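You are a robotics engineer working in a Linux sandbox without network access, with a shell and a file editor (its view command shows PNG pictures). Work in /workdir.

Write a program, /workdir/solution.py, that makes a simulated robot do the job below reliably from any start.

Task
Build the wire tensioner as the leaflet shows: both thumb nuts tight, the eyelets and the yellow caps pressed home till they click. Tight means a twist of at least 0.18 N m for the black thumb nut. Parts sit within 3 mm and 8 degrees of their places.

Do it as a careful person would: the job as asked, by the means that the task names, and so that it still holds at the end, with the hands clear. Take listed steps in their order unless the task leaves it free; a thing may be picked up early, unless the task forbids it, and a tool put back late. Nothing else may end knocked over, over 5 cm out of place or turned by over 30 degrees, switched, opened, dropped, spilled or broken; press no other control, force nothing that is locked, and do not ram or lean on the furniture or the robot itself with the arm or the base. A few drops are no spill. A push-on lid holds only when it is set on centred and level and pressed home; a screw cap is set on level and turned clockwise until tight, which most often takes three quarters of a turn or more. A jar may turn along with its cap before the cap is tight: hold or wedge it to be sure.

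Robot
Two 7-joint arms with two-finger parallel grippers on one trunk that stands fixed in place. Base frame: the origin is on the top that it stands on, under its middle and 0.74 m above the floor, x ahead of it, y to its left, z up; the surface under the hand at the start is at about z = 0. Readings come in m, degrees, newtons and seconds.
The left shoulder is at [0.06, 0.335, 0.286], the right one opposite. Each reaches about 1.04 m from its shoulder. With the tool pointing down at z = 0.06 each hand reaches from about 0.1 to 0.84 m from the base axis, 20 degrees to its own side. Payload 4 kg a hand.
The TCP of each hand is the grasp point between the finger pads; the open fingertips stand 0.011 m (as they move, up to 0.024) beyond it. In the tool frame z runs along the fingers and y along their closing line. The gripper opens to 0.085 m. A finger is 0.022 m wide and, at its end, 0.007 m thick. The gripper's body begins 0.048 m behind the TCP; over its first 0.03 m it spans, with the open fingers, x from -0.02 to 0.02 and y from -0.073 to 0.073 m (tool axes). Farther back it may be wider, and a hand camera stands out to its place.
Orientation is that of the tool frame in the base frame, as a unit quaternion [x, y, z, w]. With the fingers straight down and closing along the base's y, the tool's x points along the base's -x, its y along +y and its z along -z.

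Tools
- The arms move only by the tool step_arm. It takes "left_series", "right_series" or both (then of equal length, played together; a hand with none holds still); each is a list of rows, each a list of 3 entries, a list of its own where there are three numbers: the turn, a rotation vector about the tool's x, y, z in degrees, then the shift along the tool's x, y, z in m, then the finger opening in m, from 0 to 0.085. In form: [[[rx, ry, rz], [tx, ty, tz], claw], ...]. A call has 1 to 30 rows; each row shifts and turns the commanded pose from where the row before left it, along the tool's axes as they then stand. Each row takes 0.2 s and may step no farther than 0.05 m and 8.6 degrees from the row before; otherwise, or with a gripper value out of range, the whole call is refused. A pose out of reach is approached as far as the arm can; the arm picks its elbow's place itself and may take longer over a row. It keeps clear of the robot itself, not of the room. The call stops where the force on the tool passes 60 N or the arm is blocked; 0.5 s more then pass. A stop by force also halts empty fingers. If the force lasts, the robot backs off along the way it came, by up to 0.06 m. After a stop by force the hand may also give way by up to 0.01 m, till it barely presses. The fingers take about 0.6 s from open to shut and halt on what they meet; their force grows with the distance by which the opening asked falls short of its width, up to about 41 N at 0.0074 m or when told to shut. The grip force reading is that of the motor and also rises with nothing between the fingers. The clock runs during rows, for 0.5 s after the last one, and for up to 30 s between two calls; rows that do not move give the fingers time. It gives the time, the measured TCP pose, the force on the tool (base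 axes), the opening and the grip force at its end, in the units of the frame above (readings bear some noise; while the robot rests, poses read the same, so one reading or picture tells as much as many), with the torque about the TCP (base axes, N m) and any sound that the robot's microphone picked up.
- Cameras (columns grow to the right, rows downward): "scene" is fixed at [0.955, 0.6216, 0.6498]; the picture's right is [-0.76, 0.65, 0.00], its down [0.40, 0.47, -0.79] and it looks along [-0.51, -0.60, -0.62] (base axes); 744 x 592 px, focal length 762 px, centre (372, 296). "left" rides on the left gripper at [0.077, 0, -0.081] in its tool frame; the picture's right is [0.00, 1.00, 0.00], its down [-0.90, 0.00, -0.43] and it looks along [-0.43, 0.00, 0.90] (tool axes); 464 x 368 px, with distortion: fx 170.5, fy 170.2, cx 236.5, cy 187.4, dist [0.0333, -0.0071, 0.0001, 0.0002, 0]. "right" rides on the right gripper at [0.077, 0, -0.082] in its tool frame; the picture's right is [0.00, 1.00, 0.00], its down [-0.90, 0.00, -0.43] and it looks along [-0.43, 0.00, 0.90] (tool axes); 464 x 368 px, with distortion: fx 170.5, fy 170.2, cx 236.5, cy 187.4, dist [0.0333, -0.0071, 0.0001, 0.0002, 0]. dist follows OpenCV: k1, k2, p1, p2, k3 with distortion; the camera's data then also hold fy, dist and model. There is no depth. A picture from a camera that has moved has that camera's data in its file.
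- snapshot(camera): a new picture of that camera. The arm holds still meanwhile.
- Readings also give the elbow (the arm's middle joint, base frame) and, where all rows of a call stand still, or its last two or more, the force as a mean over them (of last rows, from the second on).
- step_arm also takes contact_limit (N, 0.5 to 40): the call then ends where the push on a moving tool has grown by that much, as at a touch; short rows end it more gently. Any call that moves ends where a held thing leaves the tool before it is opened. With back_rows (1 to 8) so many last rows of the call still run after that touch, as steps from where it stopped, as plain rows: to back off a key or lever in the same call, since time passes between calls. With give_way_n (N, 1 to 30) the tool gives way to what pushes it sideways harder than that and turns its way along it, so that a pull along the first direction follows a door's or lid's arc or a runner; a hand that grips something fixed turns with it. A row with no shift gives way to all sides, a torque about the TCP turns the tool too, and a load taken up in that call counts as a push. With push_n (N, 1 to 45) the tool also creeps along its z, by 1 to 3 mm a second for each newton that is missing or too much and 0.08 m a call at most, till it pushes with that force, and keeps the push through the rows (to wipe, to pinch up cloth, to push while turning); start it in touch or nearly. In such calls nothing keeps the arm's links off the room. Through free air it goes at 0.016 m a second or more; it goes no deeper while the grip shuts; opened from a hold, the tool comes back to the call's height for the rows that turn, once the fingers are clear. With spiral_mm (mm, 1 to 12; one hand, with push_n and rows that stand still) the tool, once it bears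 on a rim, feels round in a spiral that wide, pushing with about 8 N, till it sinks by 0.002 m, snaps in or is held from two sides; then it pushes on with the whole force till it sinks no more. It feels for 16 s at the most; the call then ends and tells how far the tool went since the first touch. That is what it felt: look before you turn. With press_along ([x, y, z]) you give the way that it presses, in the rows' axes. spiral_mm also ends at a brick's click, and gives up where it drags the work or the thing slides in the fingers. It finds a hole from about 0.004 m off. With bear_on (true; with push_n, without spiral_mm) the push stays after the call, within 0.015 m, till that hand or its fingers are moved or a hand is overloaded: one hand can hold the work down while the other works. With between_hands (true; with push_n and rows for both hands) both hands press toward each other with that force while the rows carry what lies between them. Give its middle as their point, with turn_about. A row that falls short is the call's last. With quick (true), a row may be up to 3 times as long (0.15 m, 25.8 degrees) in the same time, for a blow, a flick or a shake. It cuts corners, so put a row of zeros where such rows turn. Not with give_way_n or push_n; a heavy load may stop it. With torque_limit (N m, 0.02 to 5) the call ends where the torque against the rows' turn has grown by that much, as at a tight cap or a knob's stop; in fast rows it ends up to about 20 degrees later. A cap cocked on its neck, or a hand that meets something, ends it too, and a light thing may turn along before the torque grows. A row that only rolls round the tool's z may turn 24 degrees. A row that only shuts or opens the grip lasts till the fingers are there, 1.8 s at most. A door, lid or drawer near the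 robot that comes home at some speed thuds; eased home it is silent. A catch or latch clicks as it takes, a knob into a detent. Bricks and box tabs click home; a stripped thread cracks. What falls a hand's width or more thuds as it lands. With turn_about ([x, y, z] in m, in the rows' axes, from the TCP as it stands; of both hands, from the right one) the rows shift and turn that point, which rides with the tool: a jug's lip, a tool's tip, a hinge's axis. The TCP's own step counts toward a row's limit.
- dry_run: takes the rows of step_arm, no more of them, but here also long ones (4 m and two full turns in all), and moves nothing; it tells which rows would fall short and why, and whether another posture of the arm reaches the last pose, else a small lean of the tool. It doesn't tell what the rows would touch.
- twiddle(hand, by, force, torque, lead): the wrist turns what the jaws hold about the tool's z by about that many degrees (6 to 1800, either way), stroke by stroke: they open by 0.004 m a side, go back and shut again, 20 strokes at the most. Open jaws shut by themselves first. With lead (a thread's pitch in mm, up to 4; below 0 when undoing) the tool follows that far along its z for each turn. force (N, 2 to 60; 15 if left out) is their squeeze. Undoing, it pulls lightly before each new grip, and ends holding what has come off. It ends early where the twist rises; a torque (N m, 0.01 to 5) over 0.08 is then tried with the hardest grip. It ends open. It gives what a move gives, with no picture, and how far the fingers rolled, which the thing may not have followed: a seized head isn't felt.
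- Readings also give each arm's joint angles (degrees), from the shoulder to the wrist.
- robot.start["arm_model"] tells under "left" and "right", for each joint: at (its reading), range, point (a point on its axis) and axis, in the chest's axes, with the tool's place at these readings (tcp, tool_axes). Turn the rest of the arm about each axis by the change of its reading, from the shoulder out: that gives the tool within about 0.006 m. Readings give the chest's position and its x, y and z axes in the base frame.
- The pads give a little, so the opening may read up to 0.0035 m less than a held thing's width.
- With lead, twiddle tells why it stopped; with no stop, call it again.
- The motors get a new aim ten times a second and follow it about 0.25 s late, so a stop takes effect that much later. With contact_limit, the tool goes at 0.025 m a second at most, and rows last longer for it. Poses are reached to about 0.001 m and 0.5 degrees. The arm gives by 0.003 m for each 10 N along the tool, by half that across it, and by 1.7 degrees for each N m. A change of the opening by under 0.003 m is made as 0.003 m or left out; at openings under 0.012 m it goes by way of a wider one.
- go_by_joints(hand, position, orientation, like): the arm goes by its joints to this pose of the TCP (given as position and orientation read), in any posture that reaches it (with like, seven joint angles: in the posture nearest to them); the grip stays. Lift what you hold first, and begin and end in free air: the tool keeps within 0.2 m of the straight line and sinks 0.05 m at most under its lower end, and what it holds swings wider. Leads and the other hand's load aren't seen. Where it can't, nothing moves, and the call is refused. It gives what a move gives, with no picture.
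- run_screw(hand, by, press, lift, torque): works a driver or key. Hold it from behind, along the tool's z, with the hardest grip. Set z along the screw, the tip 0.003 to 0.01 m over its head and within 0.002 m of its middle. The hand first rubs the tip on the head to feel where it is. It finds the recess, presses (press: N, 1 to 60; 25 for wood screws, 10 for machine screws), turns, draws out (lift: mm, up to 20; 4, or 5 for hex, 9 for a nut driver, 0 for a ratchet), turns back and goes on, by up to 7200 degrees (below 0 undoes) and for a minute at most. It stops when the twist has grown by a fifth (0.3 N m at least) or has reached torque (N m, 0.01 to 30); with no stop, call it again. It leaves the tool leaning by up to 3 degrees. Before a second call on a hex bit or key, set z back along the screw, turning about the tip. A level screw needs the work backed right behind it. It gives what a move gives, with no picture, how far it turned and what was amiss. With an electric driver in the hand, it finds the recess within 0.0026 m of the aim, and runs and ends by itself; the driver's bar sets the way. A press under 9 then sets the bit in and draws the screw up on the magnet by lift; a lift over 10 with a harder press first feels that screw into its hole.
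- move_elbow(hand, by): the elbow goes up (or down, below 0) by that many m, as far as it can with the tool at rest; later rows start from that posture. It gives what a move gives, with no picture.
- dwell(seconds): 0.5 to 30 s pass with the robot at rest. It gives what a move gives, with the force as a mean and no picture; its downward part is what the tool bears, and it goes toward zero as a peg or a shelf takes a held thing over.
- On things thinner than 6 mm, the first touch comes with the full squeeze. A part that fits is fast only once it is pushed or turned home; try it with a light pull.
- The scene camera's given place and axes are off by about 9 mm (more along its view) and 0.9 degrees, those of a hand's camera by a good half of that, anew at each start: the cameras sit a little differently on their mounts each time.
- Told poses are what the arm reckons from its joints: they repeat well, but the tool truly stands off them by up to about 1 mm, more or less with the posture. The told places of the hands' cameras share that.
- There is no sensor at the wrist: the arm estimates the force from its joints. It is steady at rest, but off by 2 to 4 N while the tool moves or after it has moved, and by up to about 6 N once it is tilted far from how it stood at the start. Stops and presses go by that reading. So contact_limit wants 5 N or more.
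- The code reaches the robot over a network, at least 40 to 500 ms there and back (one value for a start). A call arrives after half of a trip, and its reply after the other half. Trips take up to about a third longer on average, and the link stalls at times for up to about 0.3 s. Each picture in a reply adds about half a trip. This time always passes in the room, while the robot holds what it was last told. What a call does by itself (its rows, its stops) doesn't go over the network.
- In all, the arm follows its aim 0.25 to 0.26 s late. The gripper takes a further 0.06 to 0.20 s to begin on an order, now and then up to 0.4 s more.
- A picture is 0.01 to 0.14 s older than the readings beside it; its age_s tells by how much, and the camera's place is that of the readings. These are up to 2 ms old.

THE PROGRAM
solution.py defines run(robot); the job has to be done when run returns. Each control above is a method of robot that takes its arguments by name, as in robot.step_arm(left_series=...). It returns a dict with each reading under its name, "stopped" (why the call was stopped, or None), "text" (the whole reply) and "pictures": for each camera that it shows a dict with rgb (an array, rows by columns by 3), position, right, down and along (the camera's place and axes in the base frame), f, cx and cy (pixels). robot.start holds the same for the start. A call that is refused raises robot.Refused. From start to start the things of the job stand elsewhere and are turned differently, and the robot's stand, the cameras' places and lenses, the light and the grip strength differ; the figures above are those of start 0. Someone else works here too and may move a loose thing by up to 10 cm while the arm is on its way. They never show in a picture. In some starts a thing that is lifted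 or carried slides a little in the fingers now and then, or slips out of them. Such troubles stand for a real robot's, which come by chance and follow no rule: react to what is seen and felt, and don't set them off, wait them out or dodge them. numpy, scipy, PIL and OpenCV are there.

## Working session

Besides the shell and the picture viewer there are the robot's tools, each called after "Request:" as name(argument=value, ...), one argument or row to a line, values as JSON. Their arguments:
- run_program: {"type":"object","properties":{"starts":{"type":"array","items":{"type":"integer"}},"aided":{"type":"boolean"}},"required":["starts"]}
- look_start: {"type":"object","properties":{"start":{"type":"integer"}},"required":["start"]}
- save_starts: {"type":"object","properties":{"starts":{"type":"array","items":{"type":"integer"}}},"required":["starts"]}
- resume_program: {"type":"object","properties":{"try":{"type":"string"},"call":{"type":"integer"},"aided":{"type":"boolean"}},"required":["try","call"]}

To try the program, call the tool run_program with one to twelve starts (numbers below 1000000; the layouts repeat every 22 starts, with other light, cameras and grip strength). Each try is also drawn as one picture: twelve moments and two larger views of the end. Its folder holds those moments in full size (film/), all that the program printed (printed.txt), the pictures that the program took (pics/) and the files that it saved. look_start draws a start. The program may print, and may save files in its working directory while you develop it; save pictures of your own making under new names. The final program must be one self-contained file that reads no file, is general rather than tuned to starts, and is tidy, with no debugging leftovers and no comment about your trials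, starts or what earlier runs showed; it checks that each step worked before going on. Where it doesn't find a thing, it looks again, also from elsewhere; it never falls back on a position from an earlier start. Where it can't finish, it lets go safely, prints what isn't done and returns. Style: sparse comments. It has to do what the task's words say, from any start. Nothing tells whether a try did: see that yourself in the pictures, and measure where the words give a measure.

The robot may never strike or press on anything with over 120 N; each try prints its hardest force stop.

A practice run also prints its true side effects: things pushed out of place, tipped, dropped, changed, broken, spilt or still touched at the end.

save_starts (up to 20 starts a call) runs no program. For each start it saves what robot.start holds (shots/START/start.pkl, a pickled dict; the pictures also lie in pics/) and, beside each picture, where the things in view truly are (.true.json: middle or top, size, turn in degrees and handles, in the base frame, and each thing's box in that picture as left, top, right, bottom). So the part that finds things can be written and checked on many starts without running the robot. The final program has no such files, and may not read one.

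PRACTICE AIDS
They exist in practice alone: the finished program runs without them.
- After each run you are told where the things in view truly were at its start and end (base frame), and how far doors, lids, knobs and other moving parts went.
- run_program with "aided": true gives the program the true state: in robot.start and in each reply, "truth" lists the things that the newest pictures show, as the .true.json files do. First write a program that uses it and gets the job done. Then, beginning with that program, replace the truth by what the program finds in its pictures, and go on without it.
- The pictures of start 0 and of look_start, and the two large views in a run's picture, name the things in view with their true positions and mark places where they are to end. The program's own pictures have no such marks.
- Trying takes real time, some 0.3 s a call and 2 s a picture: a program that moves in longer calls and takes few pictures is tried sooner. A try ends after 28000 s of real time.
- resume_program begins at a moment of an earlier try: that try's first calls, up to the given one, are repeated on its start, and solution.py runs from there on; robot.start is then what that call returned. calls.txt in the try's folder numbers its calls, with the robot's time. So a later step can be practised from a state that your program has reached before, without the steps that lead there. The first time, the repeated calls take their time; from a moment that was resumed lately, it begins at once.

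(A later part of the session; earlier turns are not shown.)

```bash
cd /workdir; cat src/c_arm.py src/d_bench.py
```

```text
# ---------------------------------------------------------------- the arms

class Chain:
    """An arm's joints (radians), from the robot's own description of them. Works on whole arrays of postures."""
    MIDDLE = np.radians([0, 45, 0, 80, 0, 0, 0])
    LEEWAY = np.radians([135, 70, 90, 61, 115, 110, 156])

    def __init__(self, model, chest):
        self.zero = np.radians(model['at'])
        self.limits = np.radians(model['range']).T
        self.points = carry(chest, np.array(model['point']))
        self.axes = np.array(model['axis']) @ chest[:3, :3].T
        self.axes /= norm(self.axes, axis=1, keepdims=True)
        self.crosses = np.array([np.cross(np.eye(3), axis) for axis in self.axes])
        self.tool = chest @ frame_from(model['tcp'], model['tool_axes'])
        self.shoulder = self.points[1]
        limbs = np.diff([*self.points[1::2], self.tool[:3, 3]], axis=0)
        self.lengths = norm(limbs, axis=1)
        self.signs = np.ones(7)
        self.signs[::2] = np.sign((self.axes[::2] * np.vstack([(0, 0, 1), limbs])).sum(1))
        self.flange = self.tool[:3, :3]
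        for axis, angle in zip('zyzyzyz', self.zero * self.signs):
            self.flange = Rotation.from_euler(axis, -angle).as_matrix() @ self.flange

    def forward(self, q):
        """The tool's pose, and each joint's point and axis."""
        T = np.tile(np.eye(4), (len(q), 1, 1))
        points, axes = np.empty((2, len(q), 7, 3))
        for i, cross in enumerate(self.crosses):
            angle = (q[:, i] - self.zero[i])[:, None, None]
            points[:, i], axes[:, i] = T[:, :3, :3] @ self.points[i] + T[:, :3, 3], T[:, :3, :3] @ self.axes[i]
            T[:, :3, :3] = T[:, :3, :3] @ (np.eye(3) + np.sin(angle) * cross + (1 - np.cos(angle)) * cross @ cross)
            T[:, :3, 3] = points[:, i] - T[:, :3, :3] @ self.points[i]
        return T @ self.tool, points, axes

    def settle(self, q, goals, rounds=4):
        """The least change of the postures that reaches the poses; NaN where it doesn't."""
        for _ in range(rounds):
            T, points, axes = self.forward(q)
            rotation = Rotation.from_matrix(goals[..., :3, :3] @ T[:, :3, :3].transpose(0, 2, 1)).as_rotvec()
            error = np.c_[goals[..., :3, 3] - T[:, :3, 3], rotation]
            slopes = np.dstack([np.cross(axes, T[:, None, :3, 3] - points), axes])
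            change = slopes @ np.linalg.solve(slopes.transpose(0, 2, 1) @ slopes + 1e-5 * np.eye(6), error[..., None])
            q = q + change[..., 0].clip(-.4, .4)
        return np.where(norm(error, axis=1, keepdims=True) < 3e-3, q, np.nan)

    def posture(self, goals):
        """The postures with the elbow up."""
        upper, fore, hand = self.lengths
        x, y, z = (goals[:, :3, 3] - hand * goals[:, :3, 2] - self.shoulder).T
        bend = np.arccos(np.clip((x * x + y * y + z * z - upper ** 2 - fore ** 2) / (2 * upper * fore), -1, .99))
        lean = np.arctan2(np.hypot(x, y), z) - np.arctan2(fore * np.sin(bend), upper + fore * np.cos(bend))
        swing = np.arctan2(y, x)
        forearm = Rotation.from_euler('ZY', np.c_[swing, lean + bend]).as_matrix()
        W = forearm.transpose(0, 2, 1) @ goals[:, :3, :3] @ self.flange.T
        side = np.where(W[:, 0, 2] < 0, -1, 1)
        wrist = np.c_[np.arctan2(side * W[:, 1, 2], side * W[:, 0, 2]), side * np.arccos(W[:, 2, 2].clip(-1, 1)),
                      np.arctan2(side * W[:, 2, 1], -side * W[:, 2, 0])]
        return self.settle(np.c_[swing, lean, 0 * swing, bend, wrist] * self.signs, goals)

    def strain(self, q):
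        """How awkward each posture is; infinite near a joint's end."""
        used = abs(q - self.MIDDLE) / self.LEEWAY
        strain = (used ** 4).sum(1) + .5 * used[:, 6] ** 2 + np.exp(-(q[:, 5] / .4) ** 2)
        return np.where((used < 1).all(1), strain, np.inf)

    def follow(self, q, poses):
        """The postures through which the robot takes the arm along the poses, or None where it can't."""
        trail = [q]
        for pose in poses:
            q = self.settle(q[None], pose, 3)[0]
            if not (abs(q) < np.maximum(self.limits[1] - .06, abs(trail[-1]) + .002)).all():
                return None
            trail.append(q)
        return np.array(trail[1:])

    def spheres(self, q, hand):
        """Centres and radii of spheres that cover the hand and the limbs."""
        T, points, _ = self.forward(q)
        shoulder, elbow, wrist = points[:, 1:2], points[:, 3:4], points[:, 5:6]
        upper, fore = np.linspace(.35, 1, 5)[:, None], np.linspace(.2, 1, 5)[:, None]
        centres = np.hstack([carry(T, hand[:, :3]), shoulder + upper * (elbow - shoulder), elbow + fore * (wrist - elbow)])
        return centres, np.r_[hand[:, 3], [.065] * 5, [.056] * 5]

    def solids(self, q):
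        T, points, _ = self.forward(q[None])
        solids = [(T[0], [cylinder(0, 0, 48, -360, -130), block(24, 0, 160, 150, -190, 25)], 20 * MM)]
        for start, (x, y, z), length in zip(points[0, 1::2], np.diff(points[0, 1::2], axis=0), self.lengths):
            limb = frame(*start, *np.degrees([np.arctan2(y, x), np.arctan2(np.hypot(x, y), z)]))
            solids.append((limb, [cylinder(0, 0, 55, -45, length / MM + 50)], 15 * MM))
        return solids


def hand_spheres(opening):
    """Rows of x, y, z and radius in the tool's frame."""
    half, tip = opening / 2 / MM, tip_length(opening) / MM
    side = ([(x, half + 3.5, tip - 3.5, 3.5) for x in (-8, 0, 8)]
            + [(x, half + 7, tip - z, 7) for x in (-5, 5) for z in (12, 22, 32)]
            + [(x, half + 15, tip - 46, 14) for x in (-7, 7)]
            + [(0, 32 + half / 2, -52, 22), (0, 50, -80, 25), (42, 20, -165, 38)])
    middle = [(0, 0, -68, 24), (-36, 0, -97, 27), (0, 0, -112, 44), (50, 0, -100, 24), (84, 0, -95, 28),
              (0, 0, -160, 51), (0, 0, -210, 51), (0, 0, -260, 51)]
    return np.vstack([side, np.multiply(side, (1, -1, 1, 1)), middle]) * MM


def line(start, goal, stride=40 * MM):
    rotation = turn(start, goal)
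    count = int(np.ceil(max(gap(start, goal) / stride, norm(rotation) / 7.5, 1)))
    shift = start[:3, :3].T @ (goal[:3, 3] - start[:3, 3])
    return [start @ nudge(np.r_[shift, np.radians(rotation)] * k / count) for k in range(1, count + 1)]


@dataclass
class Load:
    """A part in the hand: its pose in the tool's frame, and where the camera saw it when it was taken."""
    kind: str
    grip: Grip
    pose: np.ndarray
    opening: float
    sighted: tuple = None


class Arm:
    def __init__(self, robot, side):
        self.robot, self.side = robot, side
        start = robot.start
        self.chain = Chain(start['arm_model'][side], frame_from(start['chest position'], start['chest axes']))
        self.mount = np.zeros(6)
        self.load = self.parking = None
        self.clicked = False
        self.read(start)
        self.claw = min(self.opening, .085)
        self.first_view = View(start['pictures'][side])
        self.camera = inv(self.pose) @ self.first_view.told

    def read(self, reply):
        self.pose = frame_from(reply[self.side + '_position'],
                               Rotation.from_quat(reply[self.side + '_orientation']).as_matrix().T)
        self.joints = np.radians(reply[self.side + '_joint angles'])
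        self.push, self.opening = reply[self.side + '_ft_force'][2], reply[self.side + '_opening']
        self.stopped = reply.get('stopped')
        heard = ' '.join(text for text in reply.get('text', '').splitlines() if text.startswith('heard'))
        if 'snap' in heard or 'pop' in heard:
            self.clicked = heard.rfind('snap') > heard.rfind('pop')

    def call(self, control, **arguments):
        try:
            reply = getattr(self.robot, control)(**arguments)
        except self.robot.Refused as refusal:
            raise Retry(f'{control} was refused: {refusal}') from None
        self.read(reply)
        return reply

    def view(self):
        return View(self.call('snapshot', camera=self.side)['pictures'][self.side], self.mount)

    def rows(self, poses):
        """Rows from the measured pose on, so that each move also mends what the last one missed."""
        return [[turn(a, b).round(5).tolist(), (inv(a) @ b)[:3, 3].round(7).tolist(), self.claw]
                for a, b in zip([self.pose, *poses], poses)]

    def play(self, poses, **options):
        rows = self.rows(poses)
        for first in range(0, len(rows), 30):
            self.call('step_arm', **{self.side + '_series': rows[first:first + 30]}, **options)
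            if self.stopped:
                break
        if self.load and self.opening < .6 * self.load.opening:
            raise Retry(f'the {self.load.kind} slipped out of the fingers')

    def allows(self, poses):
        rows = self.rows(poses[::-(len(poses) // 31 + 1)][::-1])
        return 'short' not in self.robot.dry_run(**{self.side + '_series': rows})['text']

    def is_at(self, goal):
        return gap(self.pose, goal) < 2.5 * MM and norm(turn(self.pose, goal)) < 1.5

    def move(self, goal):
        self.play(line(self.pose, goal))
        if self.stopped or not self.is_at(goal):
            raise Retry(f'the {self.side} hand did not get there: {self.stopped or "out of reach"}')

    def feel(self, goal):
        """Goes slowly toward the goal, as far as the first touch."""
        self.play(line(self.pose, goal, 3 * MM), contact_limit=6)

    def search(self):
        """Feels round for a hole below."""
        self.play([self.pose] * 5, push_n=8, spiral_mm=3, press_along=(-self.pose[2, :3]).tolist())

    def press(self):
        """Pushes down till something clicks home, then eases off without pulling."""
        start, idle, asked = self.pose, self.push, 0.
        while not self.clicked and self.push - idle < 48 and asked < 24 * MM:
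            self.play([raised(self.pose, -2 * MM)])
            if self.stopped:
                return
            asked += 2 * MM
        bend = asked - (start[2, 3] - self.pose[2, 3])
        self.play([raised(self.pose, max(bend - MM, 0))])

    def set_claw(self, claw):
        self.claw = claw
        self.play([self.pose])

    def let_go(self):
        opening, self.load = self.load.grip.opening, None
        self.set_claw(opening)

    def hand(self):
        """Spheres round the hand and what it holds."""
        if not self.load:
            return hand_spheres(max(self.opening, self.claw))
        kind = KINDS[self.load.kind]
        points = kind.outline[::3, :3] * (1, 1, .5)
        radii = np.full(len(points), kind.height / 2 + 2 * MM)
        return np.vstack([hand_spheres(self.load.grip.width), np.c_[carry(self.load.pose, points), radii]])

    def lift_elbow(self):
        upright = self.chain.posture(self.pose[None])[0]
        elbows = self.chain.forward(np.array([self.joints, upright]))[1][:, 3]
        if norm(elbows[0] - elbows[1]) > .07:
            self.call('move_elbow', hand=self.side, by=.2)

    def unwind(self):
        """Takes the usual posture where the arm stands twisted round its shoulder."""
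        upright = self.chain.posture(self.pose[None])[0]
        upright[6] = np.clip(upright[6] + 2 * np.pi * np.round((self.joints[6] - upright[6]) / 2 / np.pi), -2.7, 2.7)
        if np.isfinite(upright).all() and abs(self.joints - upright)[:6].max() > np.radians(70):
            goal = self.chain.forward(upright[None])[0][0]
            self.call('go_by_joints', hand=self.side, position=goal[:3, 3].tolist(), like=np.degrees(upright).tolist(),
                      orientation=Rotation.from_matrix(goal[:3, :3]).as_quat().tolist())

    def path(self, postures):
        """Tool poses, a row apart, as the joints go straight from one posture to the next."""
        poses = []
        for a, b in zip(postures, postures[1:]):
            fine = self.chain.forward(np.linspace(a, b, 300))[0]
            fine[:, 2, 3] = np.maximum(fine[:, 2, 3], np.linspace(fine[0, 2, 3], fine[-1, 2, 3], 300))
            rows = np.cumsum(np.maximum(gap(fine[:-1], fine[1:]) / .04, norm(turn(fine[:-1], fine[1:]), axis=1) / 7))
            marks = np.linspace(0, rows[-1], int(rows[-1]) + 2)[1:]
            poses += poses[-1:] + list(fine[1:][np.searchsorted(rows, marks - 1e-9)])
        return poses


# ---------------------------------------------------------------- what is known of the table

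ARM_BASES = np.array([(.06, .335), (.06, -.335)])
ROBOT = [(frame(), [cylinder(0, 0, 48, 0, 110), block(-22, 0, 176, 60, 82, 108)], 6 * MM),
         (frame(-.015, 0, .1, pitch=-15.7), [cylinder(0, 0, 26, 0, 650)], 15 * MM),
         (frame(), [cylinder(*base / MM, 47, 0, 300) for base in ARM_BASES], 12 * MM)]


class Bench:
    def __init__(self):
        self.plate = self.leaflet = None
        self.lever = LEVER_SEAT
        self.things, self.fitted = [], []
        x, y = grid(np.arange(-.2, 1.08, .025), np.arange(-.7, .71, .025))
        self.cells = np.c_[x, y, 0 * x]
        self.unseen = np.ones(len(x))
        self.bare = np.zeros(len(x), bool)
        self.footholds = list(ARM_BASES)

    def seat(self, step):
        base = self.plate @ self.lever if step.on_lever else self.plate
        return base @ (self.lever if step.kind == 'lever' else step.seat)

    def fixtures(self):
        """The robot's own body, the leaflet and the wall behind it."""
        if self.leaflet is None:
            return ROBOT
        face = self.leaflet @ frame(pitch=-LEAFLET_SLOPE)
        wall = frame(yaw=90 * round(yaw_of(self.leaflet) / 90))
        wall = wall @ frame(max(self.leaflet[:2, 3] @ wall[:2, 0] + LEAFLET_DEPTH * MM, (ARM_BASES @ wall[:2, 0]).max() + .11))
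        return ROBOT + [(face, [block(LEAFLET_FACE / 2, 0, LEAFLET_FACE, LEAFLET_WIDTH + 40, -5, 0)], 12 * MM),
                        (self.leaflet, [block(LEAFLET_DEPTH / 2, 0, LEAFLET_DEPTH, LEAFLET_WIDTH + 40, 0, 4)], 8 * MM),
                        (wall, [block(1000, 0, 2000, 6000, -100, 3000)], 10 * MM)]

    def solids(self, without=None):
        solids = [(thing.pose, thing.prisms, MM + .008 * thing.seen_from) for thing in self.things if thing is not without]
        if self.plate is not None:
            solids += [(frame(*self.plate[:2, 3], 0, yaw_of(self.plate)), PLATE, .5 * MM)]
            solids += [(self.seat(step), KINDS[step.kind].prisms, 0) for step in self.fitted]
        return solids + self.fixtures()

    def ground_at(self, point):
        on_plate = self.plate is not None and distance_to([(self.plate, PLATE[:1], 0)], point) < 3 * MM
        return PLATE_TOP if on_plate else 0.

    def is_loose(self, thing, view):
        """Whether a sighting is neither of the plate's own nor of the robot's."""
        if distance_to(self.fixtures(), thing.pose[:3, 3]) < 0:
            return False
        if thing.pose[2, 3] < PLATE_TOP / 2:
            return True
        middle = raised(thing.pose, thing.prisms[0][6] / 2)[:3, 3]
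        ray = np.linspace(middle, view.eye, 120)
        return thing.kind is not None and all(
            distance_to([(self.seat(step), KINDS[step.kind].prisms, 0)], ray).min() > 2 * MM
            for step in self.fitted if KINDS[step.kind].colour == thing.colour)

    def note(self, view, held=None):
        """Brings the list of things up to date; returns those that the picture shows."""
        shown = []
        for new in sight(view, self.ground_at):
            if not self.is_loose(new, view) or held and new.colour == KINDS[held].colour:
                continue
            same = [old for old in self.things if old not in shown and old.covers(new)]
            if same:
                new = min(same, key=lambda old: gap(old.pose, new.pose)).merge(new)
            else:
                self.things.append(new)
            shown.append(new)

        def bare(points, size):
            empty = cv2.erode((view.green | view.blue).astype(np.uint8), np.ones((size, size), np.uint8))
            values, seen = view.read(empty, points)
            near = norm(points - view.eye, axis=1) < min(.55, 1.9 * view.eye[2])
            return (values > 0) & seen & near, seen & near

        empty, seen = bare(self.cells, 11)
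        self.unseen *= np.where(empty, 0, np.where(seen, .6, 1))
        self.bare |= empty
        if self.things:
            gone = bare(np.array([raised(thing.pose, 5 * MM)[:3, 3] for thing in self.things]), 7)[0]
            self.things = [thing for thing, left in zip(self.things, gone) if thing in shown or not left]
        self.sort_lookalikes()
        return shown

    def wanted(self, kind):
        return sum(step.kind == kind and step not in self.fitted for step in STEPS)

    def of_kind(self, kind):
        return [thing for thing in self.things if thing.kind == kind]

    def sort_lookalikes(self):
        """Steel looks darker than a pad from some side or other; the grip tells for sure."""
        unsure = sorted((thing for thing in self.things if thing.kind in LOOKALIKE and not thing.felt),
                        key=lambda thing: thing.whiteness)
        discs = self.wanted('disc') - sum(thing.felt for thing in self.of_kind('disc'))
        pads = self.wanted('pad') - sum(thing.felt for thing in self.of_kind('pad'))
        for i, thing in enumerate(unsure):
            whole = len(unsure) >= discs + pads or min(discs, pads) <= 0
            thing.kind = 'disc' if (i < discs if whole else thing.whiteness < .9) else 'pad'
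            thing.prisms = KINDS[thing.kind].prisms

    def lies_free(self, thing):
        feet = carry(thing.pose, KINDS[thing.kind].outline[:, :3] * (1, 1, 0))
        return thing.support > .55 and distance_to(self.solids(thing)[:-len(self.fixtures())], feet).min() > 0

    def free_spots(self, radius):
        """Places seen bare, with that much room, between things that are known to stand on the table."""
        cells = self.cells[self.bare]
        cells = cells[Delaunay(self.footholds).find_simplex(cells[:, :2]) >= 0]
        room = distance_to(self.solids(), cells + (0, 0, 5 * MM))
        return cells[room > min(radius, room.max() - 10 * MM)]
```

```bash
cd /workdir; cat src/e_job.py
```

```text
# ---------------------------------------------------------------- getting about

LIFT = 25 * MM


def approach(poses, lift):
    """Where the hand stops to look, where it starts straight down, and where it works."""
    return np.stack([raised(poses @ frame(z=-40 * MM), lift + 15 * MM), raised(poses, lift), poses])


class Pilot:
    """Moves one arm at a time clear of everything known, the other one parked."""

    def __init__(self, robot, bench):
        self.bench = bench
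        self.arms = [Arm(robot, side) for side in ('left', 'right')]
        self.shunned = []
        self.choose_parking()

    def other(self, arm):
        return self.arms[arm is self.arms[0]]

    def is_parked(self, arm):
        return arm.is_at(arm.parking)

    def around(self, arm, radii, swings, heights, tilts=(0,)):
        """Tool poses round the arm's shoulder, the camera outward; swings count toward the arm's own side."""
        radius, swing, z, tilt = grid(radii, swings, heights, tilts)
        x, y, _ = arm.chain.shoulder
        swing = swing * np.sign(y)
        return tool_frame(x + radius * np.cos(np.radians(swing)), y + radius * np.sin(np.radians(swing)), z, swing, tilt)

    def choose_parking(self):
        for arm in self.arms:
            poses = self.around(arm, [.33], [50, 35, 20, 10, 0, -10], [.25, .33, .41])
            centres, radii = arm.chain.spheres(arm.chain.posture(poses), hand_spheres(.085))
            room = (distance_to(self.bench.fixtures(), centres) - radii).min(1)
            liking = poses[:, 1, 3] * np.sign(arm.chain.shoulder[1]) - .3 * poses[:, 2, 3] + 50 * np.minimum(room, .02)
            arm.parking = poses[liking.argmax()]

    def room(self, arm, postures, hand, others, without=None):
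        """Each posture's distance from the nearest obstacle, and from the table."""
        centres, radii = arm.chain.spheres(postures, hand)
        solids = self.bench.solids(without) + self.other(arm).chain.solids(others)
        if without:
            solids.append((without.pose, without.prisms, 0))
        return (distance_to(solids, centres) - radii).min(1), (centres[..., 2] - radii).min(1)

    def effort(self, arm, stages, opening, target=None):
        """How awkward it is to go through each column of poses; infinite where it can't be done."""
        other = self.other(arm)
        postures = arm.chain.posture(stages.reshape(-1, 4, 4)).reshape(len(stages), -1, 7)
        effort = np.max([arm.chain.strain(q) for q in postures], axis=0)
        able = np.isfinite(effort)
        if able.any():
            room, height = np.reshape(self.room(arm, postures[:, able].reshape(-1, 7), hand_spheres(opening),
                                                other.chain.posture(other.parking[None])[0], target), (2, len(stages), -1))
            tight = (1 - np.minimum(room / (15 * MM), 1)).sum(0)
            effort[able] += np.where(np.minimum(room, height).min(0) > 0, .7 * tight, np.inf)
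        for side, pose in self.shunned:
            if side == arm.side:
                effort += 3 * ((gap(pose, stages[-1]) < .03) & (norm(turn(pose, stages[-1]), axis=1) < 20))
        return effort

    def grip_efforts(self, arm, poses, choices, lift=LIFT, target=None):
        """The effort of each grip (rows) on a part at each pose (columns)."""
        efforts = np.empty((len(choices), len(poses)))
        for opening in {grip.opening for grip in choices}:
            alike = [i for i, grip in enumerate(choices) if grip.opening == opening]
            tools = np.concatenate([poses @ choices[i].pose for i in alike])
            efforts[alike] = self.effort(arm, approach(tools, lift), opening, target).reshape(len(alike), -1)
        return efforts

    def routes(self, arm, goal):
        """Ways through the joints' space: straight, over the top, then by way of other places."""
        chain = arm.chain
        start, end = chain.settle(arm.joints[None], arm.pose)[0], chain.posture(goal[None])[0]
        yield [start, end]
        for height in (.05, .12, .2):
            yield [start, chain.settle(start[None], raised(arm.pose, height), 8)[0],
                   chain.posture(raised(goal, height)[None])[0], end]
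        vias = chain.posture(self.around(arm, [.32, .45], np.arange(-75, 46, 15), [.2, .34]))
        vias = np.vstack([vias, np.c_[vias[:, :6], np.full(len(vias), (start[6] + end[6]) / 2)]])
        for via in vias[np.argsort(norm(vias - start, axis=1) + norm(vias - end, axis=1))[:40]]:
            yield [start, via, end]

    def clear_route(self, arm, stops):
        onward = [pose for a, b in zip(stops, stops[1:]) for pose in line(a, b)]
        refusals = 0
        for route in self.routes(arm, stops[0]):
            poses = arm.path(route) if np.isfinite(route).all() else None
            trail = arm.chain.follow(arm.joints, poses + onward) if poses else None
            if trail is None:
                continue
            trail = np.vstack([arm.joints, trail[:len(poses)]])
            dense = np.linspace(trail[:-1], trail[1:], 5, axis=1).reshape(-1, 7)
            room = np.min(self.room(arm, dense, arm.hand(), self.other(arm).joints), axis=0)
            if room.min() > min(15 * MM, room[0], max(room[-1], 0)) - 3 * MM:
                if arm.allows(poses + onward):
                    return poses
                refusals += 1
                if refusals == 4:
                    break
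        return None

    def travel(self, arm, stops):
        """Takes the hand through free air to the first of the poses, such that it can go on to the others."""
        if not self.is_parked(self.other(arm)):
            self.park(self.other(arm))
        self.fly(arm, stops)

    def fly(self, arm, stops):
        try:
            poses = self.clear_route(arm, stops)
            if poses is None:
                arm.lift_elbow()
                poses = self.clear_route(arm, stops)
            if poses is None:
                raise Retry(f'no clear way for the {arm.side} arm')
            arm.play(poses)
            if arm.stopped or gap(arm.pose, stops[0]) > .02:
                raise Retry(f'the {arm.side} arm was held up: {arm.stopped}')
            if not arm.is_at(stops[0]):
                arm.move(stops[0])
            arm.lift_elbow()
        except Retry:
            self.shunned.append((arm.side, stops[-1]))
            raise

    def park(self, arm):
        self.rise(arm)
        self.fly(arm, [arm.parking])

    def rise(self, arm):
        """Straight up, till the hand is above everything on the table."""
        hand = arm.hand()
        short = .07 - (carry(arm.pose, hand[:, :3])[:, 2] - hand[:, 3]).min()
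        if short > 5 * MM:
            arm.move(raised(arm.pose, short))


# ---------------------------------------------------------------- the job

@dataclass
class Pick:
    arm: Arm
    thing: Thing
    grip: Grip
    turn: np.ndarray
    direct: bool
    effort: float

    @property
    def pose(self):
        return self.thing.pose @ self.turn @ self.grip.pose


class Builder:
    def __init__(self, robot):
        self.robot, self.bench = robot, Bench()
        self.pilot = Pilot(robot, self.bench)
        self.arms = self.pilot.arms
        self.plate_moved = False
        self.lost_at = None

    # ---- looking

    def look(self, arm):
        view = arm.view()
        self.plate_moved |= self.bench.plate is not None and plate_has_left(view, self.bench.plate)
        view.things = self.bench.note(view, arm.load and arm.load.kind)
        return view

    def scene(self):
        return View(self.robot.snapshot(camera='scene')['pictures']['scene'])

    def survey(self, found, focus):
        """Looks from place after place, each showing the most of what is unseen near the focus."""
        bench, views, options = self.bench, [], []
        for arm in self.arms:
            poses = self.pilot.around(arm, [.3, .42, .54, .66], np.arange(-100, 61, 20), [.16, .26], [-15, 0, 25])
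            for pose in poses[self.pilot.effort(arm, poses[None], .085) < 2.5]:
                eye = pose @ arm.camera
                pixels = arm.first_view.project(bench.cells, eye)
                near = norm(bench.cells - eye[:3, 3], axis=1) < min(.5, 1.7 * eye[2, 3])
                options.append((arm, pose, near & arm.first_view.shows(pixels, 15) & (pixels[:, 1] < 210)))
        likely = np.exp(-norm(bench.cells - focus, axis=1) ** 2 / .2) * (distance_to(bench.fixtures(), bench.cells) > 0)
        for _ in range(16):
            if found(views) or not options:
                break
            gains = [(bench.unseen * likely)[cells].sum() / (1 + gap(arm.pose, pose) + self.pilot.is_parked(arm))
                     for arm, pose, cells in options]
            arm, pose, _ = options.pop(int(np.argmax(gains)))
            with suppress(Retry):
                self.pilot.travel(arm, [pose])
                views.append(self.look(arm))
        return views

    def views_of_plate(self, arm, place):
        """Pictures from all round the wrist's range."""
        heading, tilt, away = grid(np.arange(0, 360, 15), [0, 20], [.25, .32])
        poses = tool_frame(*place[:3, 3], heading, tilt) @ frame(.18 * away - .077, 0, .081 - away)
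        effort = self.pilot.effort(arm, poses[None], .085) + 5 * away
        rolls = np.degrees(arm.chain.posture(poses)[:, 6])
        views = []
        for i, roll in enumerate(np.array([115, 40, -40, -115]) * (1 if arm.joints[6] > 0 else -1)):
            choice = np.where(np.isfinite(effort), effort + abs(rolls - roll) / 15 + abs(tilt - 20 * (i % 2)) / 20, np.inf)
            if np.isfinite(choice.min()):
                effort[choice.argmin()] = np.inf
                with suppress(Retry):
                    self.pilot.travel(arm, [poses[choice.argmin()]])
                    views.append(arm.view())
        return views

    def locate_plate(self, arm, rough, calibrate=False):
        """Finds the plate exactly, and on it how the hand's camera sits."""
        self.bench.plate = rough
        views = self.views_of_plate(arm, rough)
        rough = find_plate(views) if views else None
        if rough is None:
            raise Retry('the plate is not to be seen')
        tries = [fit(views, PLATE_OUTLINE, rough @ frame(yaw=yaw), (12, 8, 5, 3, 2, 1.5, 1.5), calibrate=calibrate)
                 for yaw in (0, 180)]
        plate, support, *mount = max(tries, key=lambda result: result[1])
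        if support < .4:
            raise Retry('the plate is not to be made out')
        self.bench.plate, self.plate_moved = plate, False
        arm.mount = mount[0] if mount else arm.mount
        for view in views:
            view.remount(arm.mount)
            self.bench.note(view, arm.load and arm.load.kind)
        return views

    def follow_plate(self, arm):
        """A picture for work on the plate, which is measured anew in it."""
        view, bench = self.look(arm), self.bench
        plate, support = fit([view], PLATE_OUTLINE, frame(*bench.plate[:2, 3], 0, yaw_of(bench.plate)),
                             (12, 6, 3, 1.5), (0, 1, 2, 5))
        if self.plate_moved or support < .25:
            self.plate_moved = True
            raise Retry('the plate is not where it was')
        bench.plate = plate
        if any(step.kind == 'lever' for step in bench.fitted):
            lever, support = fit([view], KINDS['lever'].outline, plate @ LEVER_SEAT, (3, 2, 1.5))
            bench.lever = inv(plate) @ lever if support > .3 else bench.lever
        return view

    def find_plate_again(self, arm):
        rough = find_plate([self.scene(), arm.view()])
        self.locate_plate(arm, self.bench.plate if rough is None else rough)

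    def get_bearings(self):
        bench = self.bench
        views = [self.scene()] + [arm.first_view for arm in self.arms]
        bench.leaflet = find_leaflet(views)
        self.pilot.choose_parking()
        for arm in self.arms:
            arm.unwind()
            arm.lift_elbow()
        views += self.survey(lambda more: find_plate(views + more) is not None, (.4, 0, 0))
        bench.plate = find_plate(views)
        if bench.plate is None:
            raise Retry('the plate is not to be seen')
        for arm in self.arms:
            views += self.locate_plate(arm, bench.plate, calibrate=True)
            arm.first_view.remount(arm.mount)
        leaflet = find_leaflet(views)
        bench.leaflet = bench.leaflet if leaflet is None else leaflet
        self.survey(lambda _: all(len(bench.of_kind(kind)) >= bench.wanted(kind) for kind in KINDS), bench.plate[:3, 3])
        bench.footholds += [thing.pose[:2, 3] for thing in bench.things if thing.kind] + [bench.plate[:2, 3]]

    # ---- taking and putting down

    def seat_efforts(self, arm, step, choices):
        seats = self.bench.seat(step) @ KINDS[step.kind].turns
        return self.pilot.grip_efforts(arm, seats, choices, step.entry + 10 * MM)

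    def choose_pick(self, step):
        """The easiest way to take a part to its seat, or else to a place from which that is easy."""
        bench, kind = self.bench, KINDS[step.kind]
        if not bench.of_kind(step.kind):
            bench.unseen[:] = 1
            self.survey(lambda _: bench.of_kind(step.kind), (bench.plate if self.lost_at is None else self.lost_at)[:3, 3])
        onward = {arm: self.seat_efforts(arm, step, kind.fitting).min(1) + [grip.penalty for grip in kind.fitting]
                  for arm in self.arms}
        detour = 2.5 + min(efforts.min() for efforts in onward.values())
        picks = []
        for thing, arm, direct in product(bench.of_kind(step.kind), self.arms, (True, False)):
            choices = kind.fitting if direct else kind.moving
            if direct and not bench.lies_free(thing):
                continue
            efforts = self.pilot.grip_efforts(arm, thing.pose @ kind.turns, choices, target=thing)
            efforts += (onward[arm] if direct else np.array([detour + grip.penalty for grip in choices]))[:, None]
            i, j = np.unravel_index(efforts.argmin(), efforts.shape)
            effort = efforts[i, j] + .4 * self.pilot.is_parked(arm) + thing.doubt
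            picks.append(Pick(arm, thing, choices[i], kind.turns[j], direct, effort))
        best = min(picks, key=lambda pick: pick.effort, default=None)
        if best is None or np.isinf(best.effort):
            bench.things = [thing for thing in bench.things if thing.kind != step.kind]
            raise Retry(f'found no {step.kind} that can be taken and fitted')
        return best

    def take(self, pick):
        arm, thing, grip, bench = pick.arm, pick.thing, pick.grip, self.bench
        name, planned = thing.kind, pick.pose
        arm.claw = grip.opening
        self.pilot.travel(arm, approach(planned, LIFT))
        view = self.look(arm)
        if thing not in bench.things or thing.kind != name:
            self.lost_at = thing.pose
            raise Retry(f'the {name} is not where it was')
        thing.pose, support = fit([view], KINDS[name].outline, thing.pose, (1.5, 1.5) if thing in view.things else (6, 3, 1.5),
                                  (0, 1) if KINDS[name].is_round else (0, 1, 5))
        if thing not in view.things and support < .4:
            thing.kind = None
            raise Retry(f'that is no {name}')
        stops = approach(pick.pose, LIFT)
        if (norm(turn(planned, pick.pose)) > 15 or pick.direct and not bench.lies_free(thing)
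                or np.isinf(self.pilot.effort(arm, stops[:, None], grip.opening, thing)[0])):
            raise Retry(f'the {name} needs another grip')
        arm.move(stops[1])
        for _ in range(2):
            if not arm.is_at(stops[2]):
                arm.feel(stops[2])
        if not arm.is_at(stops[2]):
            self.pilot.shunned.append((arm.side, stops[2]))
            raise Retry(f'something is in the way of the fingers at the {name}')
        arm.set_claw(0)
        excess = (arm.opening - grip.width) / MM
        soft = -24 < excess < -3.5
        if name in LOOKALIKE and (soft or abs(excess) < 3.5):
            thing.kind, thing.felt = 'pad' if soft else 'disc', True
        elif not -3.5 < excess < 2:
            thing.doubt += 1
            self.pilot.shunned.append((arm.side, stops[2]))
            arm.set_claw(grip.opening)
            raise Retry(f'the fingers missed the {name}')
        if thing.kind != name:
            arm.set_claw(grip.opening)
            bench.sort_lookalikes()
            raise Retry(f'that is a {thing.kind}')
        in_hand = inv(grip.pose)
        in_hand[[0, 2], 3] = (inv(arm.pose) @ thing.pose @ pick.turn)[[0, 2], 3]
        bench.things.remove(thing)
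        arm.load = Load(name, grip, in_hand, arm.opening)
        arm.load.sighted = self.sight_load(arm, arm.view())
        arm.play(line(arm.pose, stops[1]) + line(stops[1], stops[0]))

    def sight_load(self, arm, view):
        """How far along the pads the held part seems to sit from where it is thought to, and how well it shows."""
        expected = arm.pose @ arm.load.pose
        pose, support = fit([view], KINDS[arm.load.kind].outline, expected, (4, 2, 1.5), (0,))
        return (inv(expected) @ pose)[0, 3], support

    def has_slid(self, arm, view):
        shift, support = self.sight_load(arm, view)
        return abs(shift - arm.load.sighted[0]) > MM or support < .5 * arm.load.sighted[1]

    def set_aside(self, arm, step):
        """Puts the held part on a free place from which it is easy to fit."""
        bench, pilot, load, kind = self.bench, self.pilot, arm.load, KINDS[arm.load.kind]
        onward = {hand: self.seat_efforts(hand, step, kind.fitting).min(1) for hand in self.arms}
        spots = bench.free_spots((kind.length / 2 + 45) * MM)
        reach = np.array([norm(spots - hand.chain.shoulder * (1, 1, 0), axis=1) for hand in self.arms])
        spots = spots[np.argsort((abs(reach - .5) ** 2).sum(0) * 10 + .3 * norm(spots - arm.pose[:3, 3], axis=1))]
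        best_effort, best = np.inf, None
        for i, spot in enumerate(spots[::len(spots) // 40 + 1]):
            poses = frame(*spot, np.arange(0, 360, 15))
            down = pilot.grip_efforts(arm, poses, [load.grip])[0]
            again = np.min([(pilot.grip_efforts(hand, poses, kind.fitting) + onward[hand][:, None]).min(0)
                            + .4 * (hand is not arm) for hand in self.arms], axis=0)
            efforts = down + np.minimum(again.min() if kind.is_round else again, 12)
            if efforts.min() < best_effort:
                best_effort, best = efforts.min(), poses[efforts.argmin()]
            if best_effort < min(effort.min() for effort in onward.values()) + 2 + .15 * i:
                break
        if best is None:
            raise Retry(f'no free place for the {load.kind}')
        stops = approach(best @ inv(load.pose), LIFT)
        pilot.travel(arm, stops)
        self.look(arm)
        if distance_to(bench.solids(), carry(best, kind.outline[:, :3])).min() < 10 * MM:
            raise Retry('the free place is taken')
        arm.move(stops[1])
        for _ in range(2):
            if arm.pose[2, 3] > stops[2, 2, 3] + 3 * MM:
                arm.feel(raised(stops[2], -MM))
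        arm.let_go()
        arm.play(line(arm.pose, stops[1]) + line(stops[1], stops[0]))
        bench.things.append(Thing(load.kind, kind.colour, best, kind.prisms, .3, 1., 1., felt=True))
        self.look(arm)

    # ---- fitting

    def insert(self, arm, step):
        """Sets the held part on its post or in its slot, and presses it home if it is one that clicks."""
        bench, kind = self.bench, KINDS[step.kind]
        efforts = self.seat_efforts(arm, step, [arm.load.grip])[0]
        if np.isinf(efforts.min()):
            raise Retry(f'the seat is out of reach with this grip')
        hold, lift = kind.turns[efforts.argmin()] @ inv(arm.load.pose), step.entry + 10 * MM
        self.pilot.travel(arm, approach(bench.seat(step) @ hold, lift))
        if self.has_slid(arm, self.follow_plate(arm)):
            raise Retry(f'the {step.kind} has slid in the fingers')
        stops = approach(bench.seat(step) @ hold, lift)
        arm.move(stops[1])
        arm.move(raised(stops[2], step.entry + 4 * MM))
        arm.clicked = False
        slack = min(2.5 * MM, (step.entry - step.rest) / 2)
        for attempt in range(5):
            short = arm.pose[2, 3] - stops[2, 2, 3] - step.rest
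            if short < slack:
                break
            if attempt % 2:
                arm.search()
            else:
                arm.feel(raised(arm.pose, -short - 2 * MM))
        if arm.pose[2, 3] - stops[2, 2, 3] - step.rest > slack:
            raise Retry(f'the {step.name} does not go on')
        if step.kind in CLICKING:
            arm.press()
        arm.let_go()
        bench.fitted.append(step)
        arm.play(line(arm.pose, stops[1]) + line(stops[1], stops[0]))

    def height_on_seat(self, step, view):
        """How far above its seat the part shows, or None."""
        kind, seat = KINDS[step.kind], self.bench.seat(step)
        outline = kind.outline
        if step.kind == 'eyelet':
            seat, outline = seat @ frame(pitch=-90), rim(block(6.5, 0, 12, 22, 20, 20), ON_GROUND, 24)
        tries = [fit([view], outline, raised(seat, height), (2, 1.5), (2,), any_tone=True) for height in {0, step.rest}]
        pose, support = max(tries, key=lambda result: result[1])
        height = pose[2, 3] - seat[2, 3]
        return height if support > .4 and -4 * MM < height < step.rest + 4 * MM else None

    def go_over(self, step, choices, whole_turn=False):
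        """Brings an empty hand over a fitted part; returns it, its poses for work there and the part's height."""
        upright = KINDS[step.kind].turns if step.kind != 'eyelet' else frame(pitch=-90) @ frame(6.5 * MM, yaw=np.arange(0, 360, 15))
        options = []
        for arm in self.arms:
            efforts = self.pilot.grip_efforts(arm, self.bench.seat(step) @ upright, choices)
            extra = np.array([grip.penalty for grip in choices]) + .4 * self.pilot.is_parked(arm)
            efforts += (extra + whole_turn * 4 * np.isinf(efforts).mean(1))[:, None]
            i, j = np.unravel_index(efforts.argmin(), efforts.shape)
            options.append((efforts[i, j], arm, upright[j], choices[i]))
        effort, arm, about, grip = min(options, key=lambda option: option[0])
        if np.isinf(effort):
            raise Retry(f'the {step.name} is out of reach')
        arm.claw = grip.opening
        self.pilot.travel(arm, approach(self.bench.seat(step) @ about @ grip.pose, LIFT))
        height = self.height_on_seat(step, self.follow_plate(arm))
        return arm, approach(self.bench.seat(step) @ about @ grip.pose, LIFT), height

    def tighten(self, step):
        arm, stops, height = self.go_over(step, KINDS['nut'].fitting, whole_turn=True)
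        arm.move(stops[1])
        arm.move(raised(stops[2], np.clip(step.rest if height is None else height, 0, step.rest) + MM))
        tight = 0
        for _ in range(7):
            arm.call('twiddle', hand=arm.side, by=90 if tight else 800, lead=1, torque=.3)
            tight = tight + 1 if 'torque' in (arm.stopped or '') else 0
            if tight == 2 or arm.pose[2, 3] < stops[2, 2, 3] - MM:
                break
        arm.set_claw(KINDS['nut'].fitting[0].opening)
        arm.move(raised(arm.pose, .07))
        height = self.height_on_seat(step, self.follow_plate(arm))
        if tight < 2 or height is not None and height > 3.5 * MM:
            raise Retry(f'the {step.name} is not tight')

    def push_home(self, step):
        """Presses a part that has not clicked with the shut fingertips."""
        top = 20 if step.kind == 'eyelet' else 14
        arm, stops, _ = self.go_over(step, grips(1, (0, -15, 15), floor=top + 1))
        arm.claw, arm.clicked = 0, False
        arm.move(stops[1])
        arm.feel(raised(stops[2], -2 * MM))
        arm.press()
        arm.move(raised(arm.pose, .06))
        return arm.clicked

    def confirm(self, arm, step):
        """Looks whether the part sits on its seat, in doubt also from elsewhere."""
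        if self.height_on_seat(step, self.follow_plate(arm)) is not None:
            return
        for view in self.views_of_plate(arm, self.bench.seat(step)):
            if self.height_on_seat(step, view) is not None:
                return
        self.bench.fitted.remove(step)
        self.lost_at = self.bench.seat(step)
        raise Retry(f'the {step.name} has not stayed on')

    def tidy_hands(self, step):
        """After a mishap: up, and rid of whatever is held."""
        for arm in self.arms:
            if arm.load and arm.opening < .6 * arm.load.opening:
                arm.load, self.lost_at = None, arm.pose
            self.pilot.rise(arm)
            if self.plate_moved and not self.pilot.is_parked(arm):
                self.find_plate_again(arm)
            if arm.load:
                self.set_aside(arm, step)

    def attempt(self, step):
        self.tidy_hands(step)
        clicked = False
        while step not in self.bench.fitted:
            pick = self.choose_pick(step)
            self.take(pick)
            if pick.direct:
                self.insert(pick.arm, step)
                clicked = pick.arm.clicked
                self.confirm(pick.arm, step)
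            else:
                self.set_aside(pick.arm, step)
                self.bench.things[-1].doubt -= 0
        if step.kind == 'nut':
            self.tighten(step)
        elif step.kind in CLICKING and not clicked and not self.push_home(step) and not self.push_home(step):
            print(f'no click was heard from the {step.name}')

    def finish(self):
        for arm in self.arms:
            if arm.load:
                with suppress(Retry):
                    self.tidy_hands(STEPS[len(self.bench.fitted)])
            if arm.load:
                with suppress(Retry):
                    arm.feel(raised(arm.pose, -arm.pose[2, 3]))
                arm.let_go()
        for arm in self.arms:
            with suppress(Retry):
                if not self.pilot.is_parked(arm):
                    self.pilot.park(arm)


CLICKING = ('eyelet', 'cap')


def persist(action, tries):
    for _ in range(tries):
        try:
            action()
            return True
        except Retry as trouble:
            print(trouble)
    return False


def run(robot):
    builder = Builder(robot)
    left = list(STEPS)
    if persist(builder.get_bearings, 3):
        while left and persist(lambda: builder.attempt(left[0]), 16):
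            left.pop(0)
    builder.finish()
    print('not done: ' + ', '.join(step.name for step in left) if left else 'the tensioner is built')
```

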